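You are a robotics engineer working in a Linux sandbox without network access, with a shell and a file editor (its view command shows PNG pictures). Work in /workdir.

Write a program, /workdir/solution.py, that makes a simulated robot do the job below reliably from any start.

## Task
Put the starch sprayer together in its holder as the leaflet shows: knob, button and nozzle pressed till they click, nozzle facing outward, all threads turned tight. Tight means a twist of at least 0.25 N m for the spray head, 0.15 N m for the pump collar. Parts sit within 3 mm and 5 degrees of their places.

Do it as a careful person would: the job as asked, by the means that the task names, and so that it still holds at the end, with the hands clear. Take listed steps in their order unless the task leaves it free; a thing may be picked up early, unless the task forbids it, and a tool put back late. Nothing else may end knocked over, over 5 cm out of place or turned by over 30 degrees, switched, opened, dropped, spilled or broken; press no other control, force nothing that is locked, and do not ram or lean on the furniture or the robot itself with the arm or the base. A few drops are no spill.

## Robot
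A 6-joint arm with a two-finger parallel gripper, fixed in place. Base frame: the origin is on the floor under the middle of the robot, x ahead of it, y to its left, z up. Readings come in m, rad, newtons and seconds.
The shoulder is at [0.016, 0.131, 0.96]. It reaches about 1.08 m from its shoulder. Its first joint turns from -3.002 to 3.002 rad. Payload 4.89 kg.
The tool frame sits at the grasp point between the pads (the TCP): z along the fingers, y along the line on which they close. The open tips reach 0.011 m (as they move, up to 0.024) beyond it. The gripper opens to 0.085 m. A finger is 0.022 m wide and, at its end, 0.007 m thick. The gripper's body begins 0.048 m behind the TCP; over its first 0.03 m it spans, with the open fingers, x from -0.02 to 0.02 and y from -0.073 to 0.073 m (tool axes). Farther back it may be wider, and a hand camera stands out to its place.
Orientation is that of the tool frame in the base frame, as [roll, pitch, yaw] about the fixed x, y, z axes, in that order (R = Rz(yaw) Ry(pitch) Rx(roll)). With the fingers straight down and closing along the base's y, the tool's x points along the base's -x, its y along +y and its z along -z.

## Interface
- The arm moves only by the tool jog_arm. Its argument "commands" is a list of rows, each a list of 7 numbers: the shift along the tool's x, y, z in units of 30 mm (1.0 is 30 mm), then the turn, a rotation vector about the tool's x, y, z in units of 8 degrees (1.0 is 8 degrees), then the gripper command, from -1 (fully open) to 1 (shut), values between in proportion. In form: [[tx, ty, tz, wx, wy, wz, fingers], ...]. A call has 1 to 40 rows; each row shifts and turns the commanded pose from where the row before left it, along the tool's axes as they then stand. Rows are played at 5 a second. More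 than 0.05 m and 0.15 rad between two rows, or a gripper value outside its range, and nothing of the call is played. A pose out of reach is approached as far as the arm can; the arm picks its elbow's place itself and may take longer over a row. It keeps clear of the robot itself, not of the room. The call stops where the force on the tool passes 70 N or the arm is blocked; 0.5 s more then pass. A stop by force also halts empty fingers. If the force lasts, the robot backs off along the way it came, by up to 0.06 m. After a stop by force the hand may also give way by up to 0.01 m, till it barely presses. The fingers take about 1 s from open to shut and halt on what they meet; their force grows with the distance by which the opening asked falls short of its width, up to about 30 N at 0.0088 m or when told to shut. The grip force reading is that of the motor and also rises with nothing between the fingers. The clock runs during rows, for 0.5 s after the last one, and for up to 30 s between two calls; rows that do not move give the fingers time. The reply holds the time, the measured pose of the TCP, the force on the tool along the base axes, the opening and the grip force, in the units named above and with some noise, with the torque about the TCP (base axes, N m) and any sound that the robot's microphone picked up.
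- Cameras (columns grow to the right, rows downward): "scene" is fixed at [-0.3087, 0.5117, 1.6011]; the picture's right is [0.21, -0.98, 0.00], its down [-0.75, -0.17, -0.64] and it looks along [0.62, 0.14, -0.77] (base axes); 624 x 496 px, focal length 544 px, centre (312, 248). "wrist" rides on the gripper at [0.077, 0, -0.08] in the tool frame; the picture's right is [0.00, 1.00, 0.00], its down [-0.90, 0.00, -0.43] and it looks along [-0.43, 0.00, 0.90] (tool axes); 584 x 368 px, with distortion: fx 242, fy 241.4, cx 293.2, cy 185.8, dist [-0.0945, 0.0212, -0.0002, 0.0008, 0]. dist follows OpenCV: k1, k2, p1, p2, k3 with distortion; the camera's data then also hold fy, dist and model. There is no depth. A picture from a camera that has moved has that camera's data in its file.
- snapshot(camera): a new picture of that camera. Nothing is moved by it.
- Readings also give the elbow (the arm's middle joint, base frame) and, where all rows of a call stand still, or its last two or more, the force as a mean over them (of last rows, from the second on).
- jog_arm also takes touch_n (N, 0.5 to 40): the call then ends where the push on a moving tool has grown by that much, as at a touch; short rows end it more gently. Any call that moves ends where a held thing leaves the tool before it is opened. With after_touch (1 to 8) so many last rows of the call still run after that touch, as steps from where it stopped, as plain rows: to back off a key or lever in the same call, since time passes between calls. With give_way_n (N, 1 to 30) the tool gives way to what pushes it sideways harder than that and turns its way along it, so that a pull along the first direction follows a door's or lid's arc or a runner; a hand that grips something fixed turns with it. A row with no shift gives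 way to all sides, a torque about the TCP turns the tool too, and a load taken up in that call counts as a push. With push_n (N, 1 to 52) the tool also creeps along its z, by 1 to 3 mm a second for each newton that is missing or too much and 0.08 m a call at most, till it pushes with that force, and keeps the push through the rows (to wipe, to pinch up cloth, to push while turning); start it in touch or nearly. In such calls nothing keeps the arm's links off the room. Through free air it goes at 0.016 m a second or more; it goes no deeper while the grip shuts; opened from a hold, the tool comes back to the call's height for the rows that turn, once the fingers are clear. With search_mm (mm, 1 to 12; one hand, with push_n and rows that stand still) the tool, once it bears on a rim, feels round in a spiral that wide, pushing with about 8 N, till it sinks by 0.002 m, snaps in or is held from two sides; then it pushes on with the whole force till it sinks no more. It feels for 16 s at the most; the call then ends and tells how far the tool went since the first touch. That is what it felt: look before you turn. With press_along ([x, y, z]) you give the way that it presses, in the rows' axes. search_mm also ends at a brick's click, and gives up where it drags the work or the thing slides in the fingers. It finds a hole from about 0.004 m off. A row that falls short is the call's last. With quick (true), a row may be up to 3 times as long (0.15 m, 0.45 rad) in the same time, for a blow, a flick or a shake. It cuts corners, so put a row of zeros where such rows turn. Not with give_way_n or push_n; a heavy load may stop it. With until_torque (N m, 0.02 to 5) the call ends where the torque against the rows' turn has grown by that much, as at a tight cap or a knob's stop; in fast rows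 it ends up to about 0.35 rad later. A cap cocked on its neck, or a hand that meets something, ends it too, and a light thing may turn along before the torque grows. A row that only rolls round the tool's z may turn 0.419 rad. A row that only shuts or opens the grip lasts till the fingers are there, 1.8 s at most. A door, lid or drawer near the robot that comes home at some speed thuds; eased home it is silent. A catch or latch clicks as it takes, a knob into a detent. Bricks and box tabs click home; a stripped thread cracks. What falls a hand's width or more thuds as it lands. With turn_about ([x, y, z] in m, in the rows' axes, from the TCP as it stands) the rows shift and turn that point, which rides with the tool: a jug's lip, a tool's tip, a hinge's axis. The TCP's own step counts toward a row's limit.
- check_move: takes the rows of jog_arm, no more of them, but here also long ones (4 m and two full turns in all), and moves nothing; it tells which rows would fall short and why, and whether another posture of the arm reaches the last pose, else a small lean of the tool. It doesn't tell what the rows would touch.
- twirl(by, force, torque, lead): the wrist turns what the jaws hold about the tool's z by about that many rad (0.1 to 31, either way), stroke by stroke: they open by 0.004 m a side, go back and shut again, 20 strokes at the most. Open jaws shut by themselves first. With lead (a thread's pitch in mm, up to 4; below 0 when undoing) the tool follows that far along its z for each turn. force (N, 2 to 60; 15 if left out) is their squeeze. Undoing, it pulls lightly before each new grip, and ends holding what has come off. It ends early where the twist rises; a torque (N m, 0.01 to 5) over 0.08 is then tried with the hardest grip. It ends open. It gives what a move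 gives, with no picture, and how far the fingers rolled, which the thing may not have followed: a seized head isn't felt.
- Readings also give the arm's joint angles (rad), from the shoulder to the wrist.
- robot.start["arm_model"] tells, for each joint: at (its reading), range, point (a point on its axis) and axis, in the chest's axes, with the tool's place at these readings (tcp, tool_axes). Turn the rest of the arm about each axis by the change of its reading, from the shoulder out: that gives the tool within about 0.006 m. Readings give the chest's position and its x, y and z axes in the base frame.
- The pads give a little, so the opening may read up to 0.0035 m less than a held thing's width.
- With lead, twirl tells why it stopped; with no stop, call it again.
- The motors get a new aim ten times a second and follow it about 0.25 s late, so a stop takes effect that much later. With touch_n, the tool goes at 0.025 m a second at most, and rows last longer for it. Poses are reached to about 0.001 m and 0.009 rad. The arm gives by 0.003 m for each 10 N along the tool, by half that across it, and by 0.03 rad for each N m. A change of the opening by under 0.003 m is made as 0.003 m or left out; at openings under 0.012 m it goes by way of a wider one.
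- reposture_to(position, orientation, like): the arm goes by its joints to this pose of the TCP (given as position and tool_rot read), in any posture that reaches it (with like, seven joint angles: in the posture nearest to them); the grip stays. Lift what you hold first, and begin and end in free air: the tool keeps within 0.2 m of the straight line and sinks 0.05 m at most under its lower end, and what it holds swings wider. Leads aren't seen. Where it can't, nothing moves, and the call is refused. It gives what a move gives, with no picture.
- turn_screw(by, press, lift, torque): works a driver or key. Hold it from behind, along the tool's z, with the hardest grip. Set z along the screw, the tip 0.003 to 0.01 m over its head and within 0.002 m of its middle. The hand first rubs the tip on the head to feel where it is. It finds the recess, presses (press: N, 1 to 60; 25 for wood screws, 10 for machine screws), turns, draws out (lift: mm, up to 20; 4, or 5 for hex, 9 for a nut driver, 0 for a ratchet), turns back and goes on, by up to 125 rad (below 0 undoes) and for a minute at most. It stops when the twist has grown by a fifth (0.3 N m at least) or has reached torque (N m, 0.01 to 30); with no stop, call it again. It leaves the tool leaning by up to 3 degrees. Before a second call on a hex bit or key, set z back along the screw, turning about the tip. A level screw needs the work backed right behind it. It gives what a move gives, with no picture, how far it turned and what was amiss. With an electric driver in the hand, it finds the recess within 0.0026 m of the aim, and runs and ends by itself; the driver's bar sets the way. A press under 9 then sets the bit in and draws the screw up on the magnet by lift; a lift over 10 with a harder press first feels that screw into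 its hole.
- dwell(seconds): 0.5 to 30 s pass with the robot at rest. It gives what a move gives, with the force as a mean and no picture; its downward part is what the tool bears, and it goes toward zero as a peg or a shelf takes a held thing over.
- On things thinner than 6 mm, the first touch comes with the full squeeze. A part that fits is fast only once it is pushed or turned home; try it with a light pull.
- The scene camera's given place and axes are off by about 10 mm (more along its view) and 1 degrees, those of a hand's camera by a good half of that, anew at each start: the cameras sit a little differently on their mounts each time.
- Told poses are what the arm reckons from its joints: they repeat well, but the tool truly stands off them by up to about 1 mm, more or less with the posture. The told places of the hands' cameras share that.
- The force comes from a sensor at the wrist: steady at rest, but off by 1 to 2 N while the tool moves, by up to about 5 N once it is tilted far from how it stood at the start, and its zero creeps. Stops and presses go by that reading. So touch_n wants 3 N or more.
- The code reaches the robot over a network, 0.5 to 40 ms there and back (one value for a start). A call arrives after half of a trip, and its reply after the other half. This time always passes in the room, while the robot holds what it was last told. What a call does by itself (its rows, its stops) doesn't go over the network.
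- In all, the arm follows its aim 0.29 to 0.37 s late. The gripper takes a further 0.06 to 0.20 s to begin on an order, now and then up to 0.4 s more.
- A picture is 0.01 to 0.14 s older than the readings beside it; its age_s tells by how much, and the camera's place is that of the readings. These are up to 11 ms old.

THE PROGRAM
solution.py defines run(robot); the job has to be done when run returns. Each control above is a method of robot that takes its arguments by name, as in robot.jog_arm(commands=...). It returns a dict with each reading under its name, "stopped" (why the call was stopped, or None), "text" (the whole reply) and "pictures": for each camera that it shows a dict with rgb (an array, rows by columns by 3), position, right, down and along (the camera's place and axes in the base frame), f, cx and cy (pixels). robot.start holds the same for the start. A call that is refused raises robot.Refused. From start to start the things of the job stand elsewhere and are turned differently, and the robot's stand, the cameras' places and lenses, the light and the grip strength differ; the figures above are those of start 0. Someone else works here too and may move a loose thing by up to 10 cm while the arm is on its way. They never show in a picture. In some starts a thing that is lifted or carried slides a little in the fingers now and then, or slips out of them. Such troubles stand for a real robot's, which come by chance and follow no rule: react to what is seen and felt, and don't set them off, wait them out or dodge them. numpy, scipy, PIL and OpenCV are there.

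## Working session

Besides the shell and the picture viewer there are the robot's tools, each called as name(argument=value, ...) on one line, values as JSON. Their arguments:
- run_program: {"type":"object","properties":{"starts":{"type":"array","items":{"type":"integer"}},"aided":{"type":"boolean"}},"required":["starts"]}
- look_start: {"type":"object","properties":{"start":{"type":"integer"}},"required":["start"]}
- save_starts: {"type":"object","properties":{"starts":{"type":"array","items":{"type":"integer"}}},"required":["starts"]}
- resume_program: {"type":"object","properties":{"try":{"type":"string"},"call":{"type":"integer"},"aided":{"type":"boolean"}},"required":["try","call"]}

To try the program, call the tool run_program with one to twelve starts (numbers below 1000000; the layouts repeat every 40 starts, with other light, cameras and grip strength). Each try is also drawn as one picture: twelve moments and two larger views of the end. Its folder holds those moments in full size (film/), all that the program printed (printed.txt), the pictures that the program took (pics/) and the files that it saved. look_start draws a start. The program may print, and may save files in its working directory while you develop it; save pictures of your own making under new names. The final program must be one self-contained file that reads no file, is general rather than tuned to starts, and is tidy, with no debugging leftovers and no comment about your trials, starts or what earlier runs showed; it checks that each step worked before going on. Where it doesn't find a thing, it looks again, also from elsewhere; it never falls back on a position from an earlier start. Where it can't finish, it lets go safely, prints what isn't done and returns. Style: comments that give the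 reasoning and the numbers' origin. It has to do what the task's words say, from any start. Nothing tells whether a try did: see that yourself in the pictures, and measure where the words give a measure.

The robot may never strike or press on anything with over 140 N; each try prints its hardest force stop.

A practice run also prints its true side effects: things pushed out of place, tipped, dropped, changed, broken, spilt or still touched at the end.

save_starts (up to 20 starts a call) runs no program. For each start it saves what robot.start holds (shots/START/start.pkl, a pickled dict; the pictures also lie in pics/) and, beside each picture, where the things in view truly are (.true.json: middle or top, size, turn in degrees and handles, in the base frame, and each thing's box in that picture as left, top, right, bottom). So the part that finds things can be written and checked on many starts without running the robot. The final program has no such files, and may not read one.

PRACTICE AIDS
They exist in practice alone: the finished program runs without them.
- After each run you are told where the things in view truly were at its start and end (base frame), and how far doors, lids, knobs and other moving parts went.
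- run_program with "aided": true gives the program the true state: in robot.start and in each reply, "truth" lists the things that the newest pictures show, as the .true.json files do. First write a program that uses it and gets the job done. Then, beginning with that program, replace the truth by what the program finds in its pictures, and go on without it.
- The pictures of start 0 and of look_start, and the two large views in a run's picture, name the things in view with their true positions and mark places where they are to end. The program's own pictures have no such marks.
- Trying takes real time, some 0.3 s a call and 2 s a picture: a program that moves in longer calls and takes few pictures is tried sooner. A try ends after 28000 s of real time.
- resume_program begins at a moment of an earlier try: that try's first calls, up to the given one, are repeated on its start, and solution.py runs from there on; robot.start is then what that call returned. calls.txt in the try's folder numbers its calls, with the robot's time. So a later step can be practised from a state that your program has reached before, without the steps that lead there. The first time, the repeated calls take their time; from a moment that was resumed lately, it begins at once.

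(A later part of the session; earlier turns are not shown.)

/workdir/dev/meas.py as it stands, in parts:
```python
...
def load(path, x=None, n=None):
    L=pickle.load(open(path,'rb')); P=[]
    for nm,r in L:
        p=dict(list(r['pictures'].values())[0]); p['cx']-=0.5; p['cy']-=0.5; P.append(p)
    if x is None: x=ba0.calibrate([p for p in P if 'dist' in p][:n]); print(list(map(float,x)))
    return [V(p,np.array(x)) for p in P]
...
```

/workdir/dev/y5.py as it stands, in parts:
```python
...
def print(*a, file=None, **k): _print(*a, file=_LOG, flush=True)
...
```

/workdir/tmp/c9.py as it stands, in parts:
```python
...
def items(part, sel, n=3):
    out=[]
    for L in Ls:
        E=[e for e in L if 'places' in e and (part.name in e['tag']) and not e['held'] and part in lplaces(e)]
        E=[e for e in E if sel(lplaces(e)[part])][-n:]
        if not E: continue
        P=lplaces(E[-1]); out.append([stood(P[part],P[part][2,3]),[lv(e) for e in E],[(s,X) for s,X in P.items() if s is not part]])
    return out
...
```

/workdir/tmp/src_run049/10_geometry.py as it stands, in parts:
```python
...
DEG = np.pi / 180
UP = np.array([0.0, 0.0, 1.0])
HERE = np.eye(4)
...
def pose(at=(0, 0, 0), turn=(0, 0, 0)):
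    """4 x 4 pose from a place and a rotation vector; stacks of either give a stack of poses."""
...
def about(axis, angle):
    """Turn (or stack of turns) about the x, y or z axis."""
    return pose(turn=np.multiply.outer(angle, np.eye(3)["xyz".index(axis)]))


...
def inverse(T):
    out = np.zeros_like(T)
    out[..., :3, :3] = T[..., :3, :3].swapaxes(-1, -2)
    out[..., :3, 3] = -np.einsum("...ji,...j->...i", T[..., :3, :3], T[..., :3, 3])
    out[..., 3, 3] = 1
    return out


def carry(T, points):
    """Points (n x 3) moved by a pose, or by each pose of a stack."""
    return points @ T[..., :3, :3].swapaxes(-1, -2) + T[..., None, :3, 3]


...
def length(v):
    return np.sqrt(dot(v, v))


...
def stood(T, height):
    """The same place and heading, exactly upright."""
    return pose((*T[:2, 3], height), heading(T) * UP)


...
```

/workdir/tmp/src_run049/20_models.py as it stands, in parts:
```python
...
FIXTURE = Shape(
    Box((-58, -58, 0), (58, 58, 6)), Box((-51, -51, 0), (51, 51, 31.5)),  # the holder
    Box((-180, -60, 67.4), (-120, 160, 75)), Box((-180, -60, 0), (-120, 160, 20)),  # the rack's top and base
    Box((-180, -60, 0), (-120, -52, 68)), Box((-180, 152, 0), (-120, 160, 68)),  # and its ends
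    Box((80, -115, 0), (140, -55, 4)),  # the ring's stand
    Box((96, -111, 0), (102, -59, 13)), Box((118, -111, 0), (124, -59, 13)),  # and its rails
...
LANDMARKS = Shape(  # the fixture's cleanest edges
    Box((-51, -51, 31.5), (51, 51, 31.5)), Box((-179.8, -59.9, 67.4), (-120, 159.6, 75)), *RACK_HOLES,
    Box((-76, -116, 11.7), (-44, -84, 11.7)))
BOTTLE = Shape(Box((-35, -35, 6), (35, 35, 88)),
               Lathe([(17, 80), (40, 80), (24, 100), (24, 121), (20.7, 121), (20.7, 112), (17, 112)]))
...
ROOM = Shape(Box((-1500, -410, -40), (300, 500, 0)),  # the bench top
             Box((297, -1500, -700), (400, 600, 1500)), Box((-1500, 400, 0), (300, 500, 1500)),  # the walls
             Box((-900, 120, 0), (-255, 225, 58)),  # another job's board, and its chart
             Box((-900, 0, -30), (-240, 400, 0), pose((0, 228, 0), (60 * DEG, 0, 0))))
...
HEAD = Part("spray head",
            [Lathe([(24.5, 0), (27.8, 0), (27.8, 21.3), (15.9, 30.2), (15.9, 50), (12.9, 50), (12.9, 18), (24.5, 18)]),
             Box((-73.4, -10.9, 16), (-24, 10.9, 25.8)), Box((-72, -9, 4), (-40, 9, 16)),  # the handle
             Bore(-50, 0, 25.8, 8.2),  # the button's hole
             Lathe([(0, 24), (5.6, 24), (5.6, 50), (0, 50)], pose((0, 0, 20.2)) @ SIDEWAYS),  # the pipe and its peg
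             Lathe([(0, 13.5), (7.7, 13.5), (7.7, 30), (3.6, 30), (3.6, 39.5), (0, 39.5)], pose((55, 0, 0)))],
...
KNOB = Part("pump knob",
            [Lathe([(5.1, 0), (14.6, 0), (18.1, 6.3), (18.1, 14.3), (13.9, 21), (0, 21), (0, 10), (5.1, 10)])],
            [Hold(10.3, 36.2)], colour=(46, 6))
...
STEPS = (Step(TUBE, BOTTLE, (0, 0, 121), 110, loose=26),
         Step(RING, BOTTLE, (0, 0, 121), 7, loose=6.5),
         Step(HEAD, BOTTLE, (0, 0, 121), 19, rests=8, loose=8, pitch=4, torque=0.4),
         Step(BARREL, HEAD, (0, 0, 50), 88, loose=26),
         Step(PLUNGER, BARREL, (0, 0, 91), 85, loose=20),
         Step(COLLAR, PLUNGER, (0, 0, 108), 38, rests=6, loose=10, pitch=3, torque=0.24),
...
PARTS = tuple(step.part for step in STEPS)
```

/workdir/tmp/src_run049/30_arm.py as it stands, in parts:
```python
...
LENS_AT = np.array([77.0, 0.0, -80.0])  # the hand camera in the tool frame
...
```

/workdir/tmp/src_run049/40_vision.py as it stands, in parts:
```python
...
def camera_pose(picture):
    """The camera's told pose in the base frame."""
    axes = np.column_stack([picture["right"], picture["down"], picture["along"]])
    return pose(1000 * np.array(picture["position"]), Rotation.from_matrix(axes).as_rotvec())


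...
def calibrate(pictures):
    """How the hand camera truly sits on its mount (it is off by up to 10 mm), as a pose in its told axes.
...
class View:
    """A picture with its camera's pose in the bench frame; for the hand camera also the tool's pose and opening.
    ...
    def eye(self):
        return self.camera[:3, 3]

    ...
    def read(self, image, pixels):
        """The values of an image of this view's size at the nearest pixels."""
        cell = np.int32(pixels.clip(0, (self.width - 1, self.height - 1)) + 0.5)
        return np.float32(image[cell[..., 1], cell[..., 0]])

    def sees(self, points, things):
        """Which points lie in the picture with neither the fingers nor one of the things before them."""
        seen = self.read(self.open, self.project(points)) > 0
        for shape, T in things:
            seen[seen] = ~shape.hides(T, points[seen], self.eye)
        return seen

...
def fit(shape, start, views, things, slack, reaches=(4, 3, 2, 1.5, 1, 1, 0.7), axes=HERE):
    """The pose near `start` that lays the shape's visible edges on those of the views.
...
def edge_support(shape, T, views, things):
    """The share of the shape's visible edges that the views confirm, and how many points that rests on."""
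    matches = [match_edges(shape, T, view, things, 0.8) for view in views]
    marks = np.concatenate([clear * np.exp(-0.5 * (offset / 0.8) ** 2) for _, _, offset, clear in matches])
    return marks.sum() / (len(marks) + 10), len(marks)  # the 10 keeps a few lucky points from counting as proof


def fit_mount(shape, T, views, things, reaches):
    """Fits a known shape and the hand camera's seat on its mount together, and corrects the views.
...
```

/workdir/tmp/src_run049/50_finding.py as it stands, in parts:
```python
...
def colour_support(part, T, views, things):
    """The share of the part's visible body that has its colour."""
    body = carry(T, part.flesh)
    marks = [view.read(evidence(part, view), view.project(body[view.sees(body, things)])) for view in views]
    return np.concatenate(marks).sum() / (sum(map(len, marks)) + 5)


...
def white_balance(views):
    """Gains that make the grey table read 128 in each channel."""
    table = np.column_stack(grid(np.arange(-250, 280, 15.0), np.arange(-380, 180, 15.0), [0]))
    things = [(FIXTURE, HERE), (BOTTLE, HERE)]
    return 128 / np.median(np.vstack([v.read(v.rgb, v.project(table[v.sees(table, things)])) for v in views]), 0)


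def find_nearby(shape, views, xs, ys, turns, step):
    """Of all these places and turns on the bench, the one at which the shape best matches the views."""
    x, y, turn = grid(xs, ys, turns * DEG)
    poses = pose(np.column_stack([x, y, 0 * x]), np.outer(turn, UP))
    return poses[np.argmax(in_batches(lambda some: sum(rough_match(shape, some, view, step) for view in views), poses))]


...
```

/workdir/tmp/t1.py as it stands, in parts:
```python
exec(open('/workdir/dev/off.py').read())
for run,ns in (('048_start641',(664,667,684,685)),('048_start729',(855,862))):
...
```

```bash
cd /workdir; cat > tmp/v1.py <<'EOF'
import sys,glob,cv2,numpy as np,os
run,a,b=sys.argv[1],int(sys.argv[2]),int(sys.argv[3])
F=[f for f in sorted(glob.glob(f'runs/{run}/pics/*_wrist.png')) if a<=int(os.path.basename(f).split('_')[0])<=b]
I=[cv2.putText(cv2.resize(cv2.imread(f),(292,184),interpolation=cv2.INTER_AREA),os.path.basename(f)[:3],(3,14),0,.5,(0,255,0),1) for f in F]
while len(I)%5: I.append(I[0]*0)
cv2.imwrite('tmp/v.png',np.vstack([np.hstack(I[k:k+5]) for k in range(0,len(I),5)]))
EOF
python tmp/v1.py 049_start767 381 560; ls runs/049_start767/pics | sed -n 100,104p; sed -n '330,345p' runs/049_start767/calls.txt | tr '\n' ';'
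```

```text
350_wrist.png
365_wrist.json
365_wrist.png
368_wrist.json
368_wrist.png
330 564.0 s jog_arm;331 564.9 s jog_arm;332 566.5 s jog_arm;333 629.3 s twirl;334 630.3 s jog_arm;335 631.3 s jog_arm;336 632.6 s jog_arm;337 635.9 s jog_arm;338 636.7 s jog_arm;339 636.7 s snapshot;340 639.1 s jog_arm;341 640.0 s jog_arm;342 640.0 s snapshot;343 641.1 s jog_arm;344 642.1 s jog_arm;345 645.2 s jog_arm;
```

View /workdir/tmp/v.png

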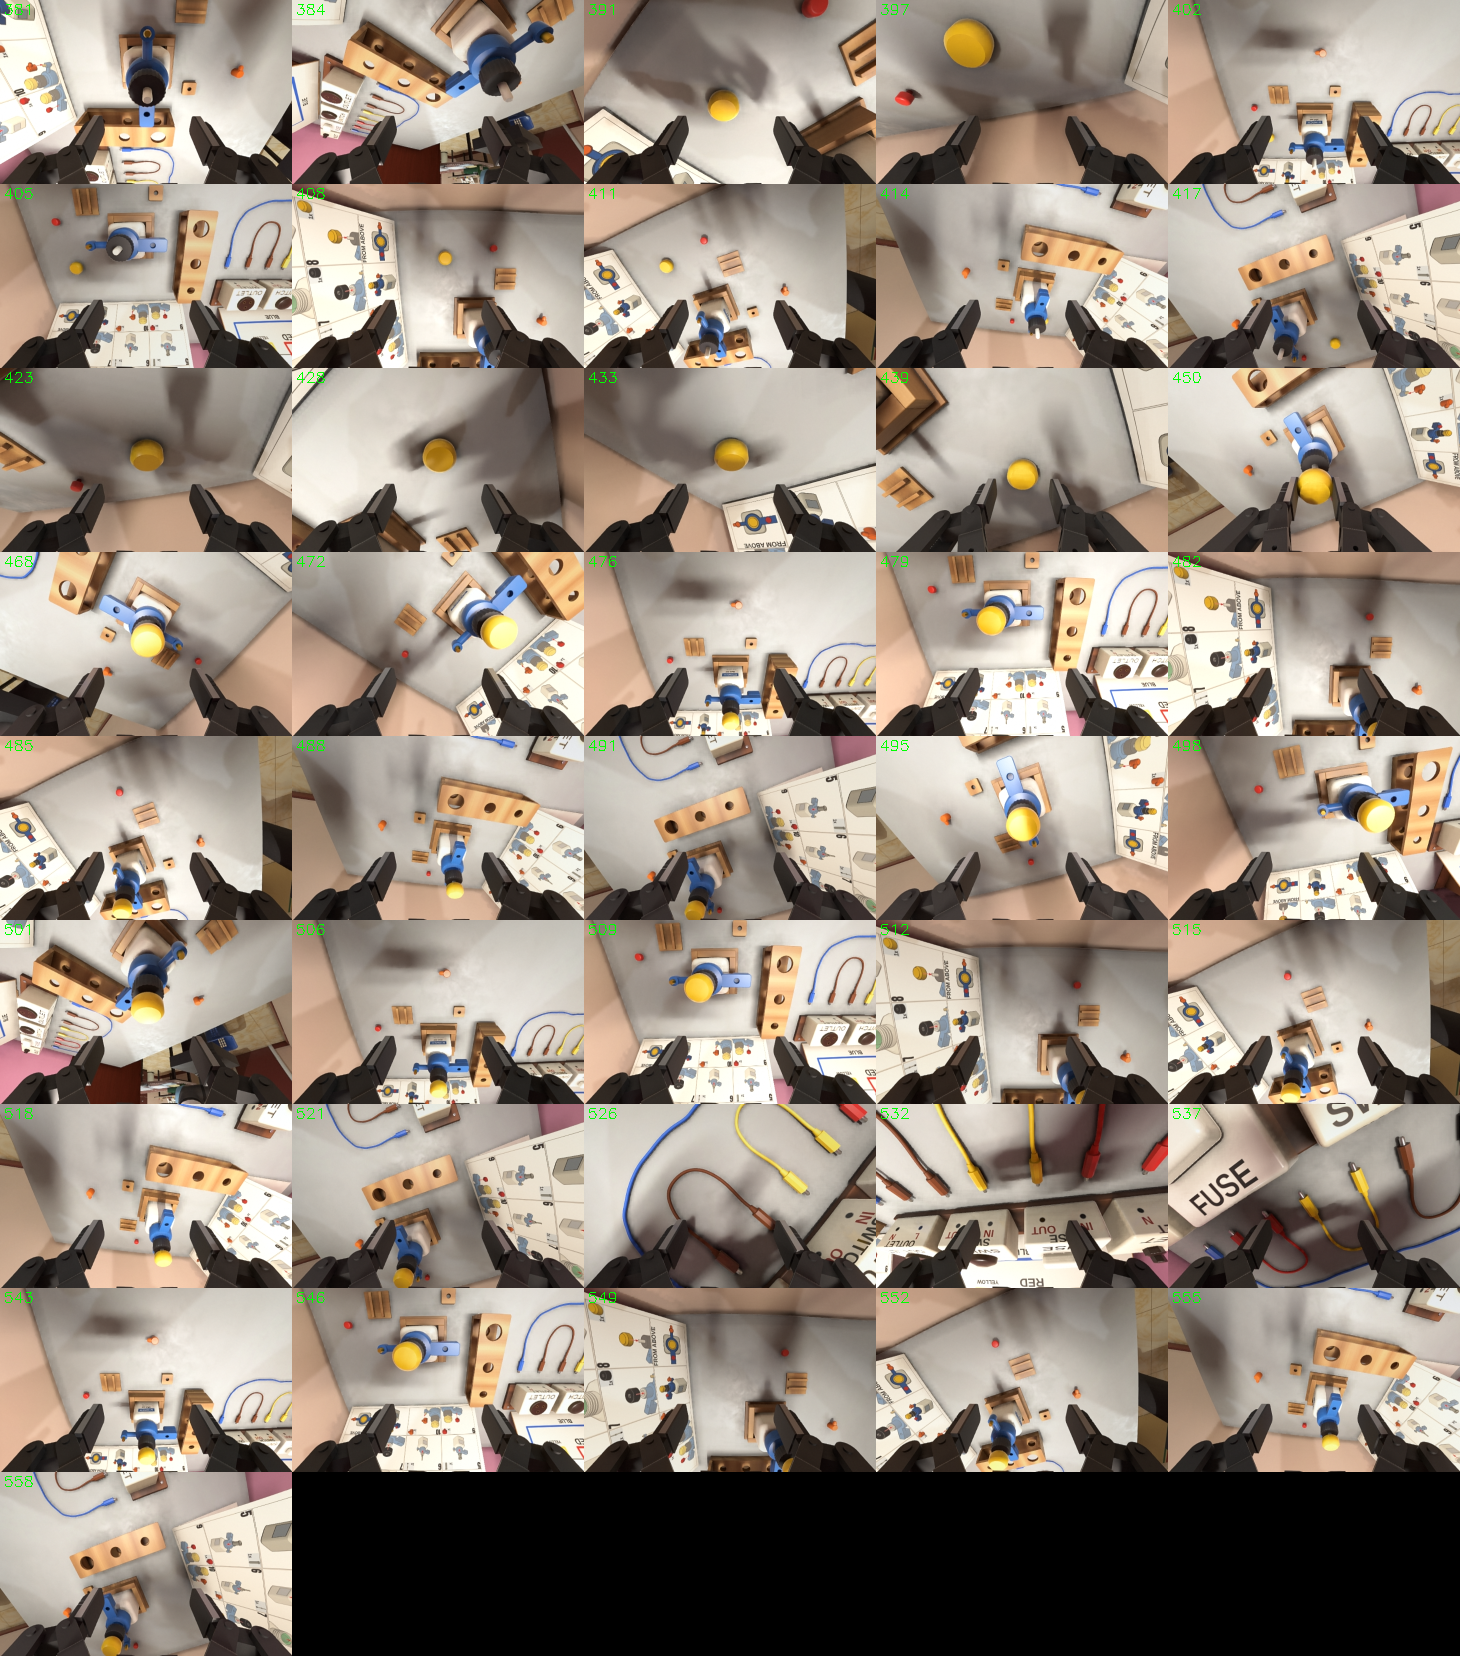

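```bash
cd /workdir; sed -n '/^class View/,/def normals/p' src/40_vision.py; python - <<'EOF'
import cv2,numpy as np,glob
for n,(x,y) in {397:(968-876,45),428:(440-292,455-368),468:(148,640-552),472:(498-292,632-552),495:(1022-876,825-736),498:(1375-1168,815-736),501:(148,1007-920),546:(406-292,1356-1288)}.items():
    im=cv2.imread(f'runs/049_start767/pics/{n}_wrist.png')[:,:,::-1]; p=im[2*y-20:2*y+20,2*x-20:2*x+20].reshape(-1,3)
    h=cv2.cvtColor(np.float32(p[None])/128,cv2.COLOR_RGB2HSV)[0]
    print(n,np.percentile(p,[10,50,90],axis=0).round().astype(int).tolist(),'hue',np.percentile(h[:,0],[10,50,90]).round(),'sat',np.percentile(h[:,1],[10,50,90]).round(2),'median pic',np.median(im.reshape(-1,3),0))
EOF
```

```text
class View:
    """A picture with its camera's pose in the bench frame; for the hand camera also the tool's pose and opening.
    Many are kept at a time, so the images that are worked out from it are stored in half precision."""

    def __init__(self, picture, camera, tool=None, opening=None, gain=1.0):
        self.camera, self.tool, self.evidence = camera, tool, {}
        self.matrix, self.distortion = lens(picture)
        self.raw, self.gain = picture["rgb"], np.float32(gain)
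        self.height, self.width = self.raw.shape[:2]
        self.open = np.zeros((self.height, self.width), np.uint8)  # where neither border nor fingers are
        self.open[4:-4, 4:-4] = 1
        if tool is not None:
            centres, radii = hand_balls(opening)
            skin = centres[:, None] + (radii[:, None, None] + 1) * np.vstack([np.eye(3), -np.eye(3)])
            for side in (1, -1):
                finger = skin[(side * centres[:, 1] > 0) & (centres[:, 2] > -70)].reshape(-1, 3)
                cv2.fillConvexPoly(self.open, cv2.convexHull(np.int32(self.project(carry(tool, finger)) + 0.5)), 0)
            self.open[-25:] = 0  # the gripper's body
        field = edge_field(self.rgb)
        capped = field / (length(field)[..., None] + 0.04 ** 2)  # 4 % a pixel stands out from the grain
        coarse = cv2.resize(capped, (self.width, self.height), interpolation=cv2.INTER_AREA)
        self.field = np.float16(field)
        self.soft_field = np.float16(cv2.GaussianBlur(coarse, (0, 0), 1.2) * self.open[..., None])

    @property
    def rgb(self):
        """The picture with its grain smoothed and its cast taken out."""
        return cv2.GaussianBlur(np.float32(self.raw), (0, 0), 0.7) * self.gain

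    @property
    def eye(self):
        return self.camera[:3, 3]

    def project(self, points):
        """Pixels of points; those behind the camera land outside the picture."""
        own = (points - self.eye) @ self.camera[:3, :3]
        depth = np.maximum(own[..., 2], 1e-3)
        x, y = np.clip(own[..., 0] / depth, -9, 9), np.clip(own[..., 1] / depth, -9, 9)
        k1, k2, p1, p2 = self.distortion[:4]
        r2 = x * x + y * y
        bulge = 1 + r2 * (k1 + r2 * k2)
        bent = np.stack([x * bulge + 2 * p1 * x * y + p2 * (r2 + 2 * x * x),
                         y * bulge + 2 * p2 * x * y + p1 * (r2 + 2 * y * y)], -1)
        return bent * np.diag(self.matrix)[:2] + self.matrix[:2, 2]

    def read(self, image, pixels):
        """The values of an image of this view's size at the nearest pixels."""
        cell = np.int32(pixels.clip(0, (self.width - 1, self.height - 1)) + 0.5)
        return np.float32(image[cell[..., 1], cell[..., 0]])

    def sees(self, points, things):
        """Which points lie in the picture with neither the fingers nor one of the things before them."""
        seen = self.read(self.open, self.project(points)) > 0
        for shape, T in things:
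            seen[seen] = ~shape.hides(T, points[seen], self.eye)
        return seen

    def normals(self, points, ways):
397 [[198, 148, 22], [212, 159, 25], [221, 167, 32]] hue [43. 43. 43.] sat [0.85 0.88 0.89] median pic [147. 128. 109.]
428 [[158, 109, 13], [167, 117, 22], [184, 135, 35]] hue [39. 40. 40.] sat [0.81 0.87 0.92] median pic [159. 139. 125.]
468 [[251, 239, 116], [253, 253, 158], [254, 255, 195]] hue [54. 60. 62.] sat [0.24 0.38 0.54] median pic [190. 174. 152.]
472 [[252, 211, 59], [255, 255, 174], [255, 255, 193]] hue [47. 60. 60.] sat [0.24 0.32 0.77] median pic [185. 166. 145.]
495 [[242, 184, 37], [255, 254, 144], [255, 255, 187]] hue [43. 60. 60.] sat [0.27 0.44 0.84] median pic [202. 184. 167.]
498 [[239, 182, 30], [255, 255, 187], [255, 255, 223]] hue [44. 60. 60.] sat [0.13 0.27 0.86] median pic [179. 152. 130.]
501 [[177, 121, 28], [245, 194, 56], [254, 254, 173]] hue [37. 44. 60.] sat [0.32 0.76 0.86] median pic [171. 148. 137.]
546 [[237, 185, 38], [246, 201, 63], [250, 215, 88]] hue [44. 46. 47.] sat [0.65 0.74 0.84] median pic [194. 174. 153.]
```

```bash
cd /workdir; python -c "
import json;d=json.load(open('runs/049_start767/pics/468_wrist.json'));print({k:(v if not isinstance(v,list) else [round(x,3) for x in v]) for k,v in d.items()})"; grep -n "def lens" -A12 src/40_vision.py | head -30
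cat > tmp/q0.py <<'EOF'
exec(open('/workdir/dev/off.py').read())
def pics(run):
    out={}
    for f in sorted(glob.glob(f'runs/{run}/pics/*_wrist.json')):
        p=json.load(open(f)); p={k:np.array(v) if isinstance(v,list) else v for k,v in p.items()}; p['file']=f[:-4]+'png'; out[int(os.path.basename(f).split('_')[0])]=p
    return out
def prepared(run,x,y,yaw):
    P=pics(run); N=sorted(P); f=f'tmp/cal_{run}.pkl'
    lens_at=np.eye(4); lens_at[:3,:3]=np.array([[0,1,0],[-.902,0,-.431],[-.431,0,.902]]).T; lens_at[:3,3]=LENS_AT
    def view(n,bench,mount,gain=1.0,opening=85):
        p=dict(P[n],rgb=cv2.imread(P[n]['file'])[:,:,::-1].copy()); c=inverse(bench)@camera_pose(p)
        return View(p,c@mount,c@inverse(lens_at),opening,gain)
    if not os.path.exists(f):
        S=N[2:11]; mount=calibrate([dict(P[n],rgb=cv2.imread(P[n]['file'])[:,:,::-1].copy()) for n in S[:6]]); bench=pose((x,y,740),yaw*DEG*UP)
        for k in range(2):
            V=[view(n,bench,mount) for n in S]; T=find_nearby(LANDMARKS,V,*[np.arange(-12,13,3.0)]*2,np.arange(-3,3.1,1.5),12)
            T,seat=fit_mount(LANDMARKS,T,V,[(BOTTLE,T)],(5,4,3,2,1.5,1,.7,.7)); mount,bench=mount@seat,bench@stood(T,T[2,3])
        pickle.dump((bench,mount,white_balance([view(n,bench,mount) for n in S[:6]])),open(f,'wb'))
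    c=pickle.load(open(f,'rb')); return N,lambda n:view(n,*c)
def built(upto):
    P={FIXTURE:HERE,BOTTLE:HERE,ROOM:HERE}
    for s in STEPS[:PARTS.index(upto)+1]: P[s.part]=seat(s,P)@about('z',-11.5*DEG*(s.part is HEAD))
    return P
EOF
cat > tmp/q1.py <<'EOF'
exec(open('/workdir/tmp/q0.py').read())
for run,x,y,yaw in (('049_start767',295,660,0),('049_start764',395,660,0),('049_start765',605,400,-45),('043_start737',None,0,0)):
    if x is None: continue
    N,view=prepared(run,x,y,yaw); P=built(KNOB); T=P.pop(KNOB); things=list(P.items()); row=[]
    for n in N:
        if n<400: continue
        v=view(n); d=length(v.eye-T[:3,3])
        if d>185 or v.sees(carry(T,KNOB.flesh),things).mean()<.8: continue
        F=fit(KNOB,T,[v],things,(2,2,.3,1,1,2)); e=edge_support(KNOB,F,[v],things)[0]
        row.append('%d: e%.2f c%.2f'%(n,e,colour_support(KNOB,F,[v],things)))
    print(run,' | '.join(row))
EOF
python tmp/q1.py; python tmp/v1.py 049_start769 270 400
```

```text
{'position': [0.269, 0.706, 1.039], 'right': [0.868, 0.497, -0.001], 'down': [0.449, -0.783, 0.43], 'along': [0.213, -0.373, -0.903], 'f': 242.0, 'cx': 293.2, 'cy': 185.8, 'fy': 241.4, 'dist': [-0.095, 0.021, -0.0, 0.001, 0], 'model': 'radial', 'age_s': 0.046}
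11:def lens(picture):
12-    """Camera matrix and distortion. The told centre counts from a pixel's corner, OpenCV from its middle."""
13-    matrix = np.array([[picture["f"], 0, picture["cx"] - 0.5],
14-                       [0, picture.get("fy", picture["f"]), picture["cy"] - 0.5], [0, 0, 1]])
15-    return matrix, np.array(picture.get("dist", np.zeros(5)), float)
16-
17-
18-def calibrate(pictures):
19-    """How the hand camera truly sits on its mount (it is off by up to 10 mm), as a pose in its told axes.
20-
21-    The two sight lines to a feature seen from two places must meet; the mount error is what makes them."""
22-    sift, matcher = cv2.SIFT_create(contrastThreshold=0.02, enable_precise_upscale=True), cv2.BFMatcher()
23-    rays, marks = [], []
049_start767 405: e0.29 c0.00 | 450: e0.23 c0.38 | 468: e0.57 c0.12 | 472: e0.61 c0.20 | 479: e0.66 c0.47 | 495: e0.54 c0.22 | 498: e0.49 c0.27 | 501: e0.55 c0.34 | 509: e0.63 c0.77 | 546: e0.66 c0.81 | 563: e0.54 c0.22 | 566: e0.59 c0.25 | 569: e0.70 c0.70 | 615: e0.52 c0.85 | 620: e0.50 c0.42 | 646: e0.36 c0.28 | 668: e0.62 c0.52 | 674: e0.69 c0.53
049_start764 401: e0.12 c0.00 | 415: e0.17 c0.00 | 418: e0.08 c0.00 | 445: e0.19 c0.52 | 464: e0.54 c0.31 | 467: e0.57 c0.19 | 474: e0.59 c0.80 | 510: e0.60 c0.81 | 527: e0.53 c0.26 | 530: e0.56 c0.11 | 533: e0.56 c0.51 | 540: e0.59 c0.86 | 577: e0.58 c0.71 | 594: e0.45 c0.40 | 597: e0.50 c0.23 | 600: e0.54 c0.55 | 632: e0.64 c0.44 | 648: e0.47 c0.36 | 685: e0.60 c0.83 | 766: e0.60 c0.33 | 789: e0.68 c0.28 | 806: e0.62 c0.14 | 823: e0.62 c0.36
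049_start765 409: e0.19 c0.41 | 428: e0.57 c0.10 | 431: e0.68 c0.23 | 438: e0.65 c0.46 | 475: e0.68 c0.62 | 492: e0.64 c0.75 | 495: e0.63 c0.21 | 498: e0.61 c0.18 | 544: e0.61 c0.85 | 549: e0.59 c0.66 | 576: e0.38 c0.28 | 601: e0.64 c0.29
```

```bash
cd /workdir && ls && cmp solution.py tmp/solution_049.py && echo same && wc -l src/*.py && cat src/50*.py
```

```text
__pycache__
build.sh
dev
pics
runs
shots
solution.py
src
start0
tmp
same
   271 src/10_geometry.py
   122 src/20_models.py
   169 src/30_arm.py
   227 src/40_vision.py
   191 src/50_finding.py
   395 src/60_cell.py
   262 src/70_plans.py
   463 src/80_job.py
  2100 total


# ---------------------------------------------------------------- finding things

def ramp(value, zero, one):
    """A soft threshold: 0 at `zero`, 1 at `one`."""
    return np.clip((value - zero) / (one - zero), 0, 1)


def best(candidates):
    """Of (score, pose) pairs, the one that scores highest."""
    return max(candidates, key=lambda candidate: candidate[0], default=(0, None))


def peaks(scores, places, apart, count):
    """Indices of the highest scores above zero whose places lie well apart."""
    scores, found = scores.copy(), []
    while len(found) < count and scores.max(initial=0) > 0:
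        found.append(np.argmax(scores))
        scores[length(places - places[found[-1]]) < apart] = 0
    return found


def climb(score, poses, spread, rounds, settle=lambda poses: poses):
    """Random search: keeps the best poses and tries others around them, ever nearer.
    `spread` is in mm along and degrees about the frame's axes."""
    random = np.random.default_rng(1)
    for k in range(rounds):
        kept = np.resize(poses[np.argsort(-in_batches(score, poses))[:12]], (300, 4, 4))
        jolt = random.normal(size=(300, 6)) * spread * 0.65 ** k
        jolt[:12] = 0
        poses = settle(pose(kept[:, :3, 3] + jolt[:, :3], jolt[:, 3:] * DEG) @ pose(-kept[:, :3, 3]) @ kept)
    return poses[np.argmax(score(poses))]


def find_bench(view, reach, turn, height):
    """How well the fixture's edges match the view, and its pose, sought within `reach` mm and `turn` degrees.

    Whatever the light's cast, the wooden stands are browner than the table round them and than the bottle."""
    red, green, blue = cv2.split(view.rgb)
    brown = cv2.GaussianBlur(ramp(np.minimum(red - green, green - blue) / (red + 20), 0, 0.3), (0, 0), 2)
    around = np.column_stack(grid(np.arange(-220, 190, 45.0), np.arange(-200, 170, 45.0), [0]))
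    around = np.vstack([around[FIXTURE.distance(around) > 20], np.tile([0, 0, 75], (12, 1))])  # table and bottle
    wood = FIXTURE.filling(40)

    def colour(poses):
        inside, outside = (view.read(brown, view.project(carry(poses, points))).mean(-1) for points in (wood, around))
        return inside - outside

    def score(poses):
        return colour(poses) + rough_match(LANDMARKS, poses, view, 12)

    x, y, turn = grid(*[np.arange(-reach, reach + 1, 20.0)] * 2, np.arange(-turn, turn + 1, 10) * DEG)
    places = np.column_stack([x, y, 0 * x + height])
    shown = view.sees(places, [])
    poses = pose(places[shown], np.outer(turn[shown], UP))
    found = []
    ends = carry(poses, np.array([[-150.0, 0, 0], [0, 0, 0]])).reshape(-1, 6)  # of the rack and the holder
    for k in peaks(in_batches(colour, poses), ends, 70, 12):
        T = climb(score, poses[k:k + 1], (12, 12, 0, 0, 0, 6), 7)
        T = fit(LANDMARKS, T, [view], [(BOTTLE, T)], (10, 10, 10, 1, 1, 3), (3, 2, 1.5, 1))
        share, count = edge_support(LANDMARKS, T, [view], [(BOTTLE, T)])
        found.append((share * min(1, count / 300), stood(T, height)))  # under 300 points, little of it is in view
    return best(found)


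def evidence(part, view):
    """How much each pixel looks like the part (0 to 1). The views are balanced so that the table reads 128."""
    if part not in view.evidence:
        hue, saturation, value = cv2.split(cv2.cvtColor(view.rgb / 128, cv2.COLOR_RGB2HSV))
        if part.colour == "black":
            like = ramp(value, 0.6, 0.4) * ramp(saturation, 0.45, 0.25)
        elif part.colour == "grey":  # like the table: only light and shade set it off
            around = cv2.medianBlur(np.uint8(np.clip(100 * value, 1, 255)), 41) / 100
            like = ramp(np.abs(value / around - 1), 0.03, 0.25) * ramp(saturation, 0.45, 0.25)
        else:
            middle, width = part.colour
            like = np.exp(-0.5 * (wrap((hue - middle) * DEG) / (width * DEG)) ** 2) * ramp(saturation, 0.2, 0.45)
        view.evidence[part] = np.float16(cv2.GaussianBlur(np.float32(like), (0, 0), 1))
    return view.evidence[part]


def colour_support(part, T, views, things):
    """The share of the part's visible body that has its colour."""
    body = carry(T, part.flesh)
    marks = [view.read(evidence(part, view), view.project(body[view.sees(body, things)])) for view in views]
    return np.concatenate(marks).sum() / (sum(map(len, marks)) + 5)


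def likeness(part, poses, views):
    """For many poses at once, how well the views show the part there by its colour and its edges."""
    step = length(part.high - part.low) / 12
    return sum((0.5 * view.read(evidence(part, view), view.project(carry(poses, part.flesh))).mean(-1)
                + rough_match(part, poses, view, step) for view in views), np.zeros(len(poses)))


def likely_spots(part, views, things, heights, count):
    """Points over the bench, well apart, at which the views agree on the part's colour."""
    spots = np.column_stack(grid(np.arange(-450, 297, 5.0), np.arange(-405, 270, 5.0), heights))
    marks = np.array([view.read(evidence(part, view) * view.open, view.project(spots)) for view in views])
    worth = marks.sum(0) > 0.8  # about one clear sighting
    spots, marks, seen = spots[worth], marks[:, worth], []
    for view in views:
        behind = view.eye + (spots - view.eye) * view.eye[2] / (view.eye[2] - spots[:, 2:] + 1e-9)
        seen.append(view.sees(behind if part.colour in ("black", "grey") else spots, things))  # against bare table
    score = np.sum(marks * seen, 0) / (np.sum(seen, 0) + 1)
    return spots[peaks(score - 0.15, spots[:, :2], 25, count)]


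def pose_at(part, spot, views, things, posture):
    """The pose that best explains the views, given that some bit of the part is at the spot, and that it is
    "upright", "lying" or "any way" up."""
    views = sorted((v for v in views if v.sees(spot[None], things)[0]), key=lambda v: length(v.eye - spot))[:4]

    def score(poses):
        return likeness(part, poses @ pose(-part.middle), views)

    def settle(poses):
        """What is nearly down on the bench, or sunk in it, rests on it."""
        lowest = carry(poses, part.skin - part.middle)[..., 2].min(-1)
        poses[:, 2, 3] -= lowest * (lowest < 6)
        return poses

    random = np.random.default_rng(2)
    count = 300 if posture == "upright" else 2500
    turns = about("z", random.uniform(-np.pi, np.pi, count))
    if posture != "upright":
        tips = np.arccos(random.uniform(-1.2, 1.2, count).clip(-1, 1) * (posture != "lying"))
        turns = turns @ about("y", tips) @ turns[::-1]
    poses = pose(spot) @ turns @ pose(part.middle - random.choice(part.flesh, count))
    if posture == "upright":
        poses[:, 2, 3] = part.middle[2] + part.stands
        T = climb(score, poses, (5, 5, 0, 0, 0, 20), 4)
    else:
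        sway = 15 * (posture != "lying")
        T = climb(score, settle(poses), (5, 5, 3, sway, sway, 15), 6, settle)
    return T @ pose(-part.middle)


def other_ways(part, T, views, may_flip):
    """The pose T with those that are easily taken for it: end for end, and spun about the part's axis."""
    ends = [T, T @ along("z", part.high[2]) @ DOWN] if may_flip else [T]
    spins = [end @ about("z", np.arange(0, 360, 3) * DEG) for end in ends if not part.round]
    return ends + [poses[np.argmax(likeness(part, poses, views))] for poses in spins]


def pose_in_hand(part, expected, view, tips):
    """The held part's pose: it may have slid along the pads, and a long one may have swung between them."""
    pivot = view.tool @ along("z", tips - 5)

    def likeliest(*ranges):
        x, z, swing = grid(*ranges)
        poses = pivot @ pose(np.column_stack([x, 0 * x, z])) @ about("y", swing * DEG) @ inverse(pivot) @ expected
        return poses[np.argmax(likeness(part, poses, [view]))]

    # Each try has a start, its freedom and the doubt against it. Across the pads, which are 22 mm wide, a part
    # can slide 14 mm at most and still be held.
    spin = 0.01 if part.round else 2
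    level, free = (1, 0.3, 0.01, 0.01, 0.01, spin), (2, 0.3, 2, 1, 4, spin)
    tries = [(expected, level, 0), (likeliest(np.arange(-14, 14.1, 0.5), [0], [0]), level, 0.5), (expected, free, 1.3)]
    if part.high[2] > 40:
        tries += [(likeliest(np.arange(-12, 13, 2), np.arange(0, 11, 2), swings), free, 1.5)
                  for swings in ([0], np.r_[-12:13:3, -90:91:7.5])]
    found = []
    for T, slack, doubt in tries:
        T = fit(part, T, [view], [], slack, (3, 2, 1.5, 1, 1, 0.7), view.tool)
        share, count = edge_support(part, T, [view], [])
        # One picture tells depth and swing poorly. A change must explain it better than chance would, and
        # chance goes with the root of the number of edge points in sight.
        found.append((share - doubt / np.sqrt(count + 1), T))
    return best(found)[1]


def white_balance(views):
    """Gains that make the grey table read 128 in each channel."""
    table = np.column_stack(grid(np.arange(-250, 280, 15.0), np.arange(-380, 180, 15.0), [0]))
    things = [(FIXTURE, HERE), (BOTTLE, HERE)]
    return 128 / np.median(np.vstack([v.read(v.rgb, v.project(table[v.sees(table, things)])) for v in views]), 0)


def find_nearby(shape, views, xs, ys, turns, step):
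    """Of all these places and turns on the bench, the one at which the shape best matches the views."""
    x, y, turn = grid(xs, ys, turns * DEG)
    poses = pose(np.column_stack([x, y, 0 * x]), np.outer(turn, UP))
    return poses[np.argmax(in_batches(lambda some: sum(rough_match(shape, some, view, step) for view in views), poses))]


def find_leaflet(views, things):
    """The leaflet leans somewhere at the back of the bench, and the hand has to keep off it."""
    T = find_nearby(SHEET, views, np.arange(-60, 100, 5.0), np.arange(150, 260, 4.0), np.arange(-9, 9.1, 1), 30)
    return fit(SHEET, T, views, things, (10, 10, 0.01, 0.01, 0.01, 2), (3, 2, 1.5, 1))
```

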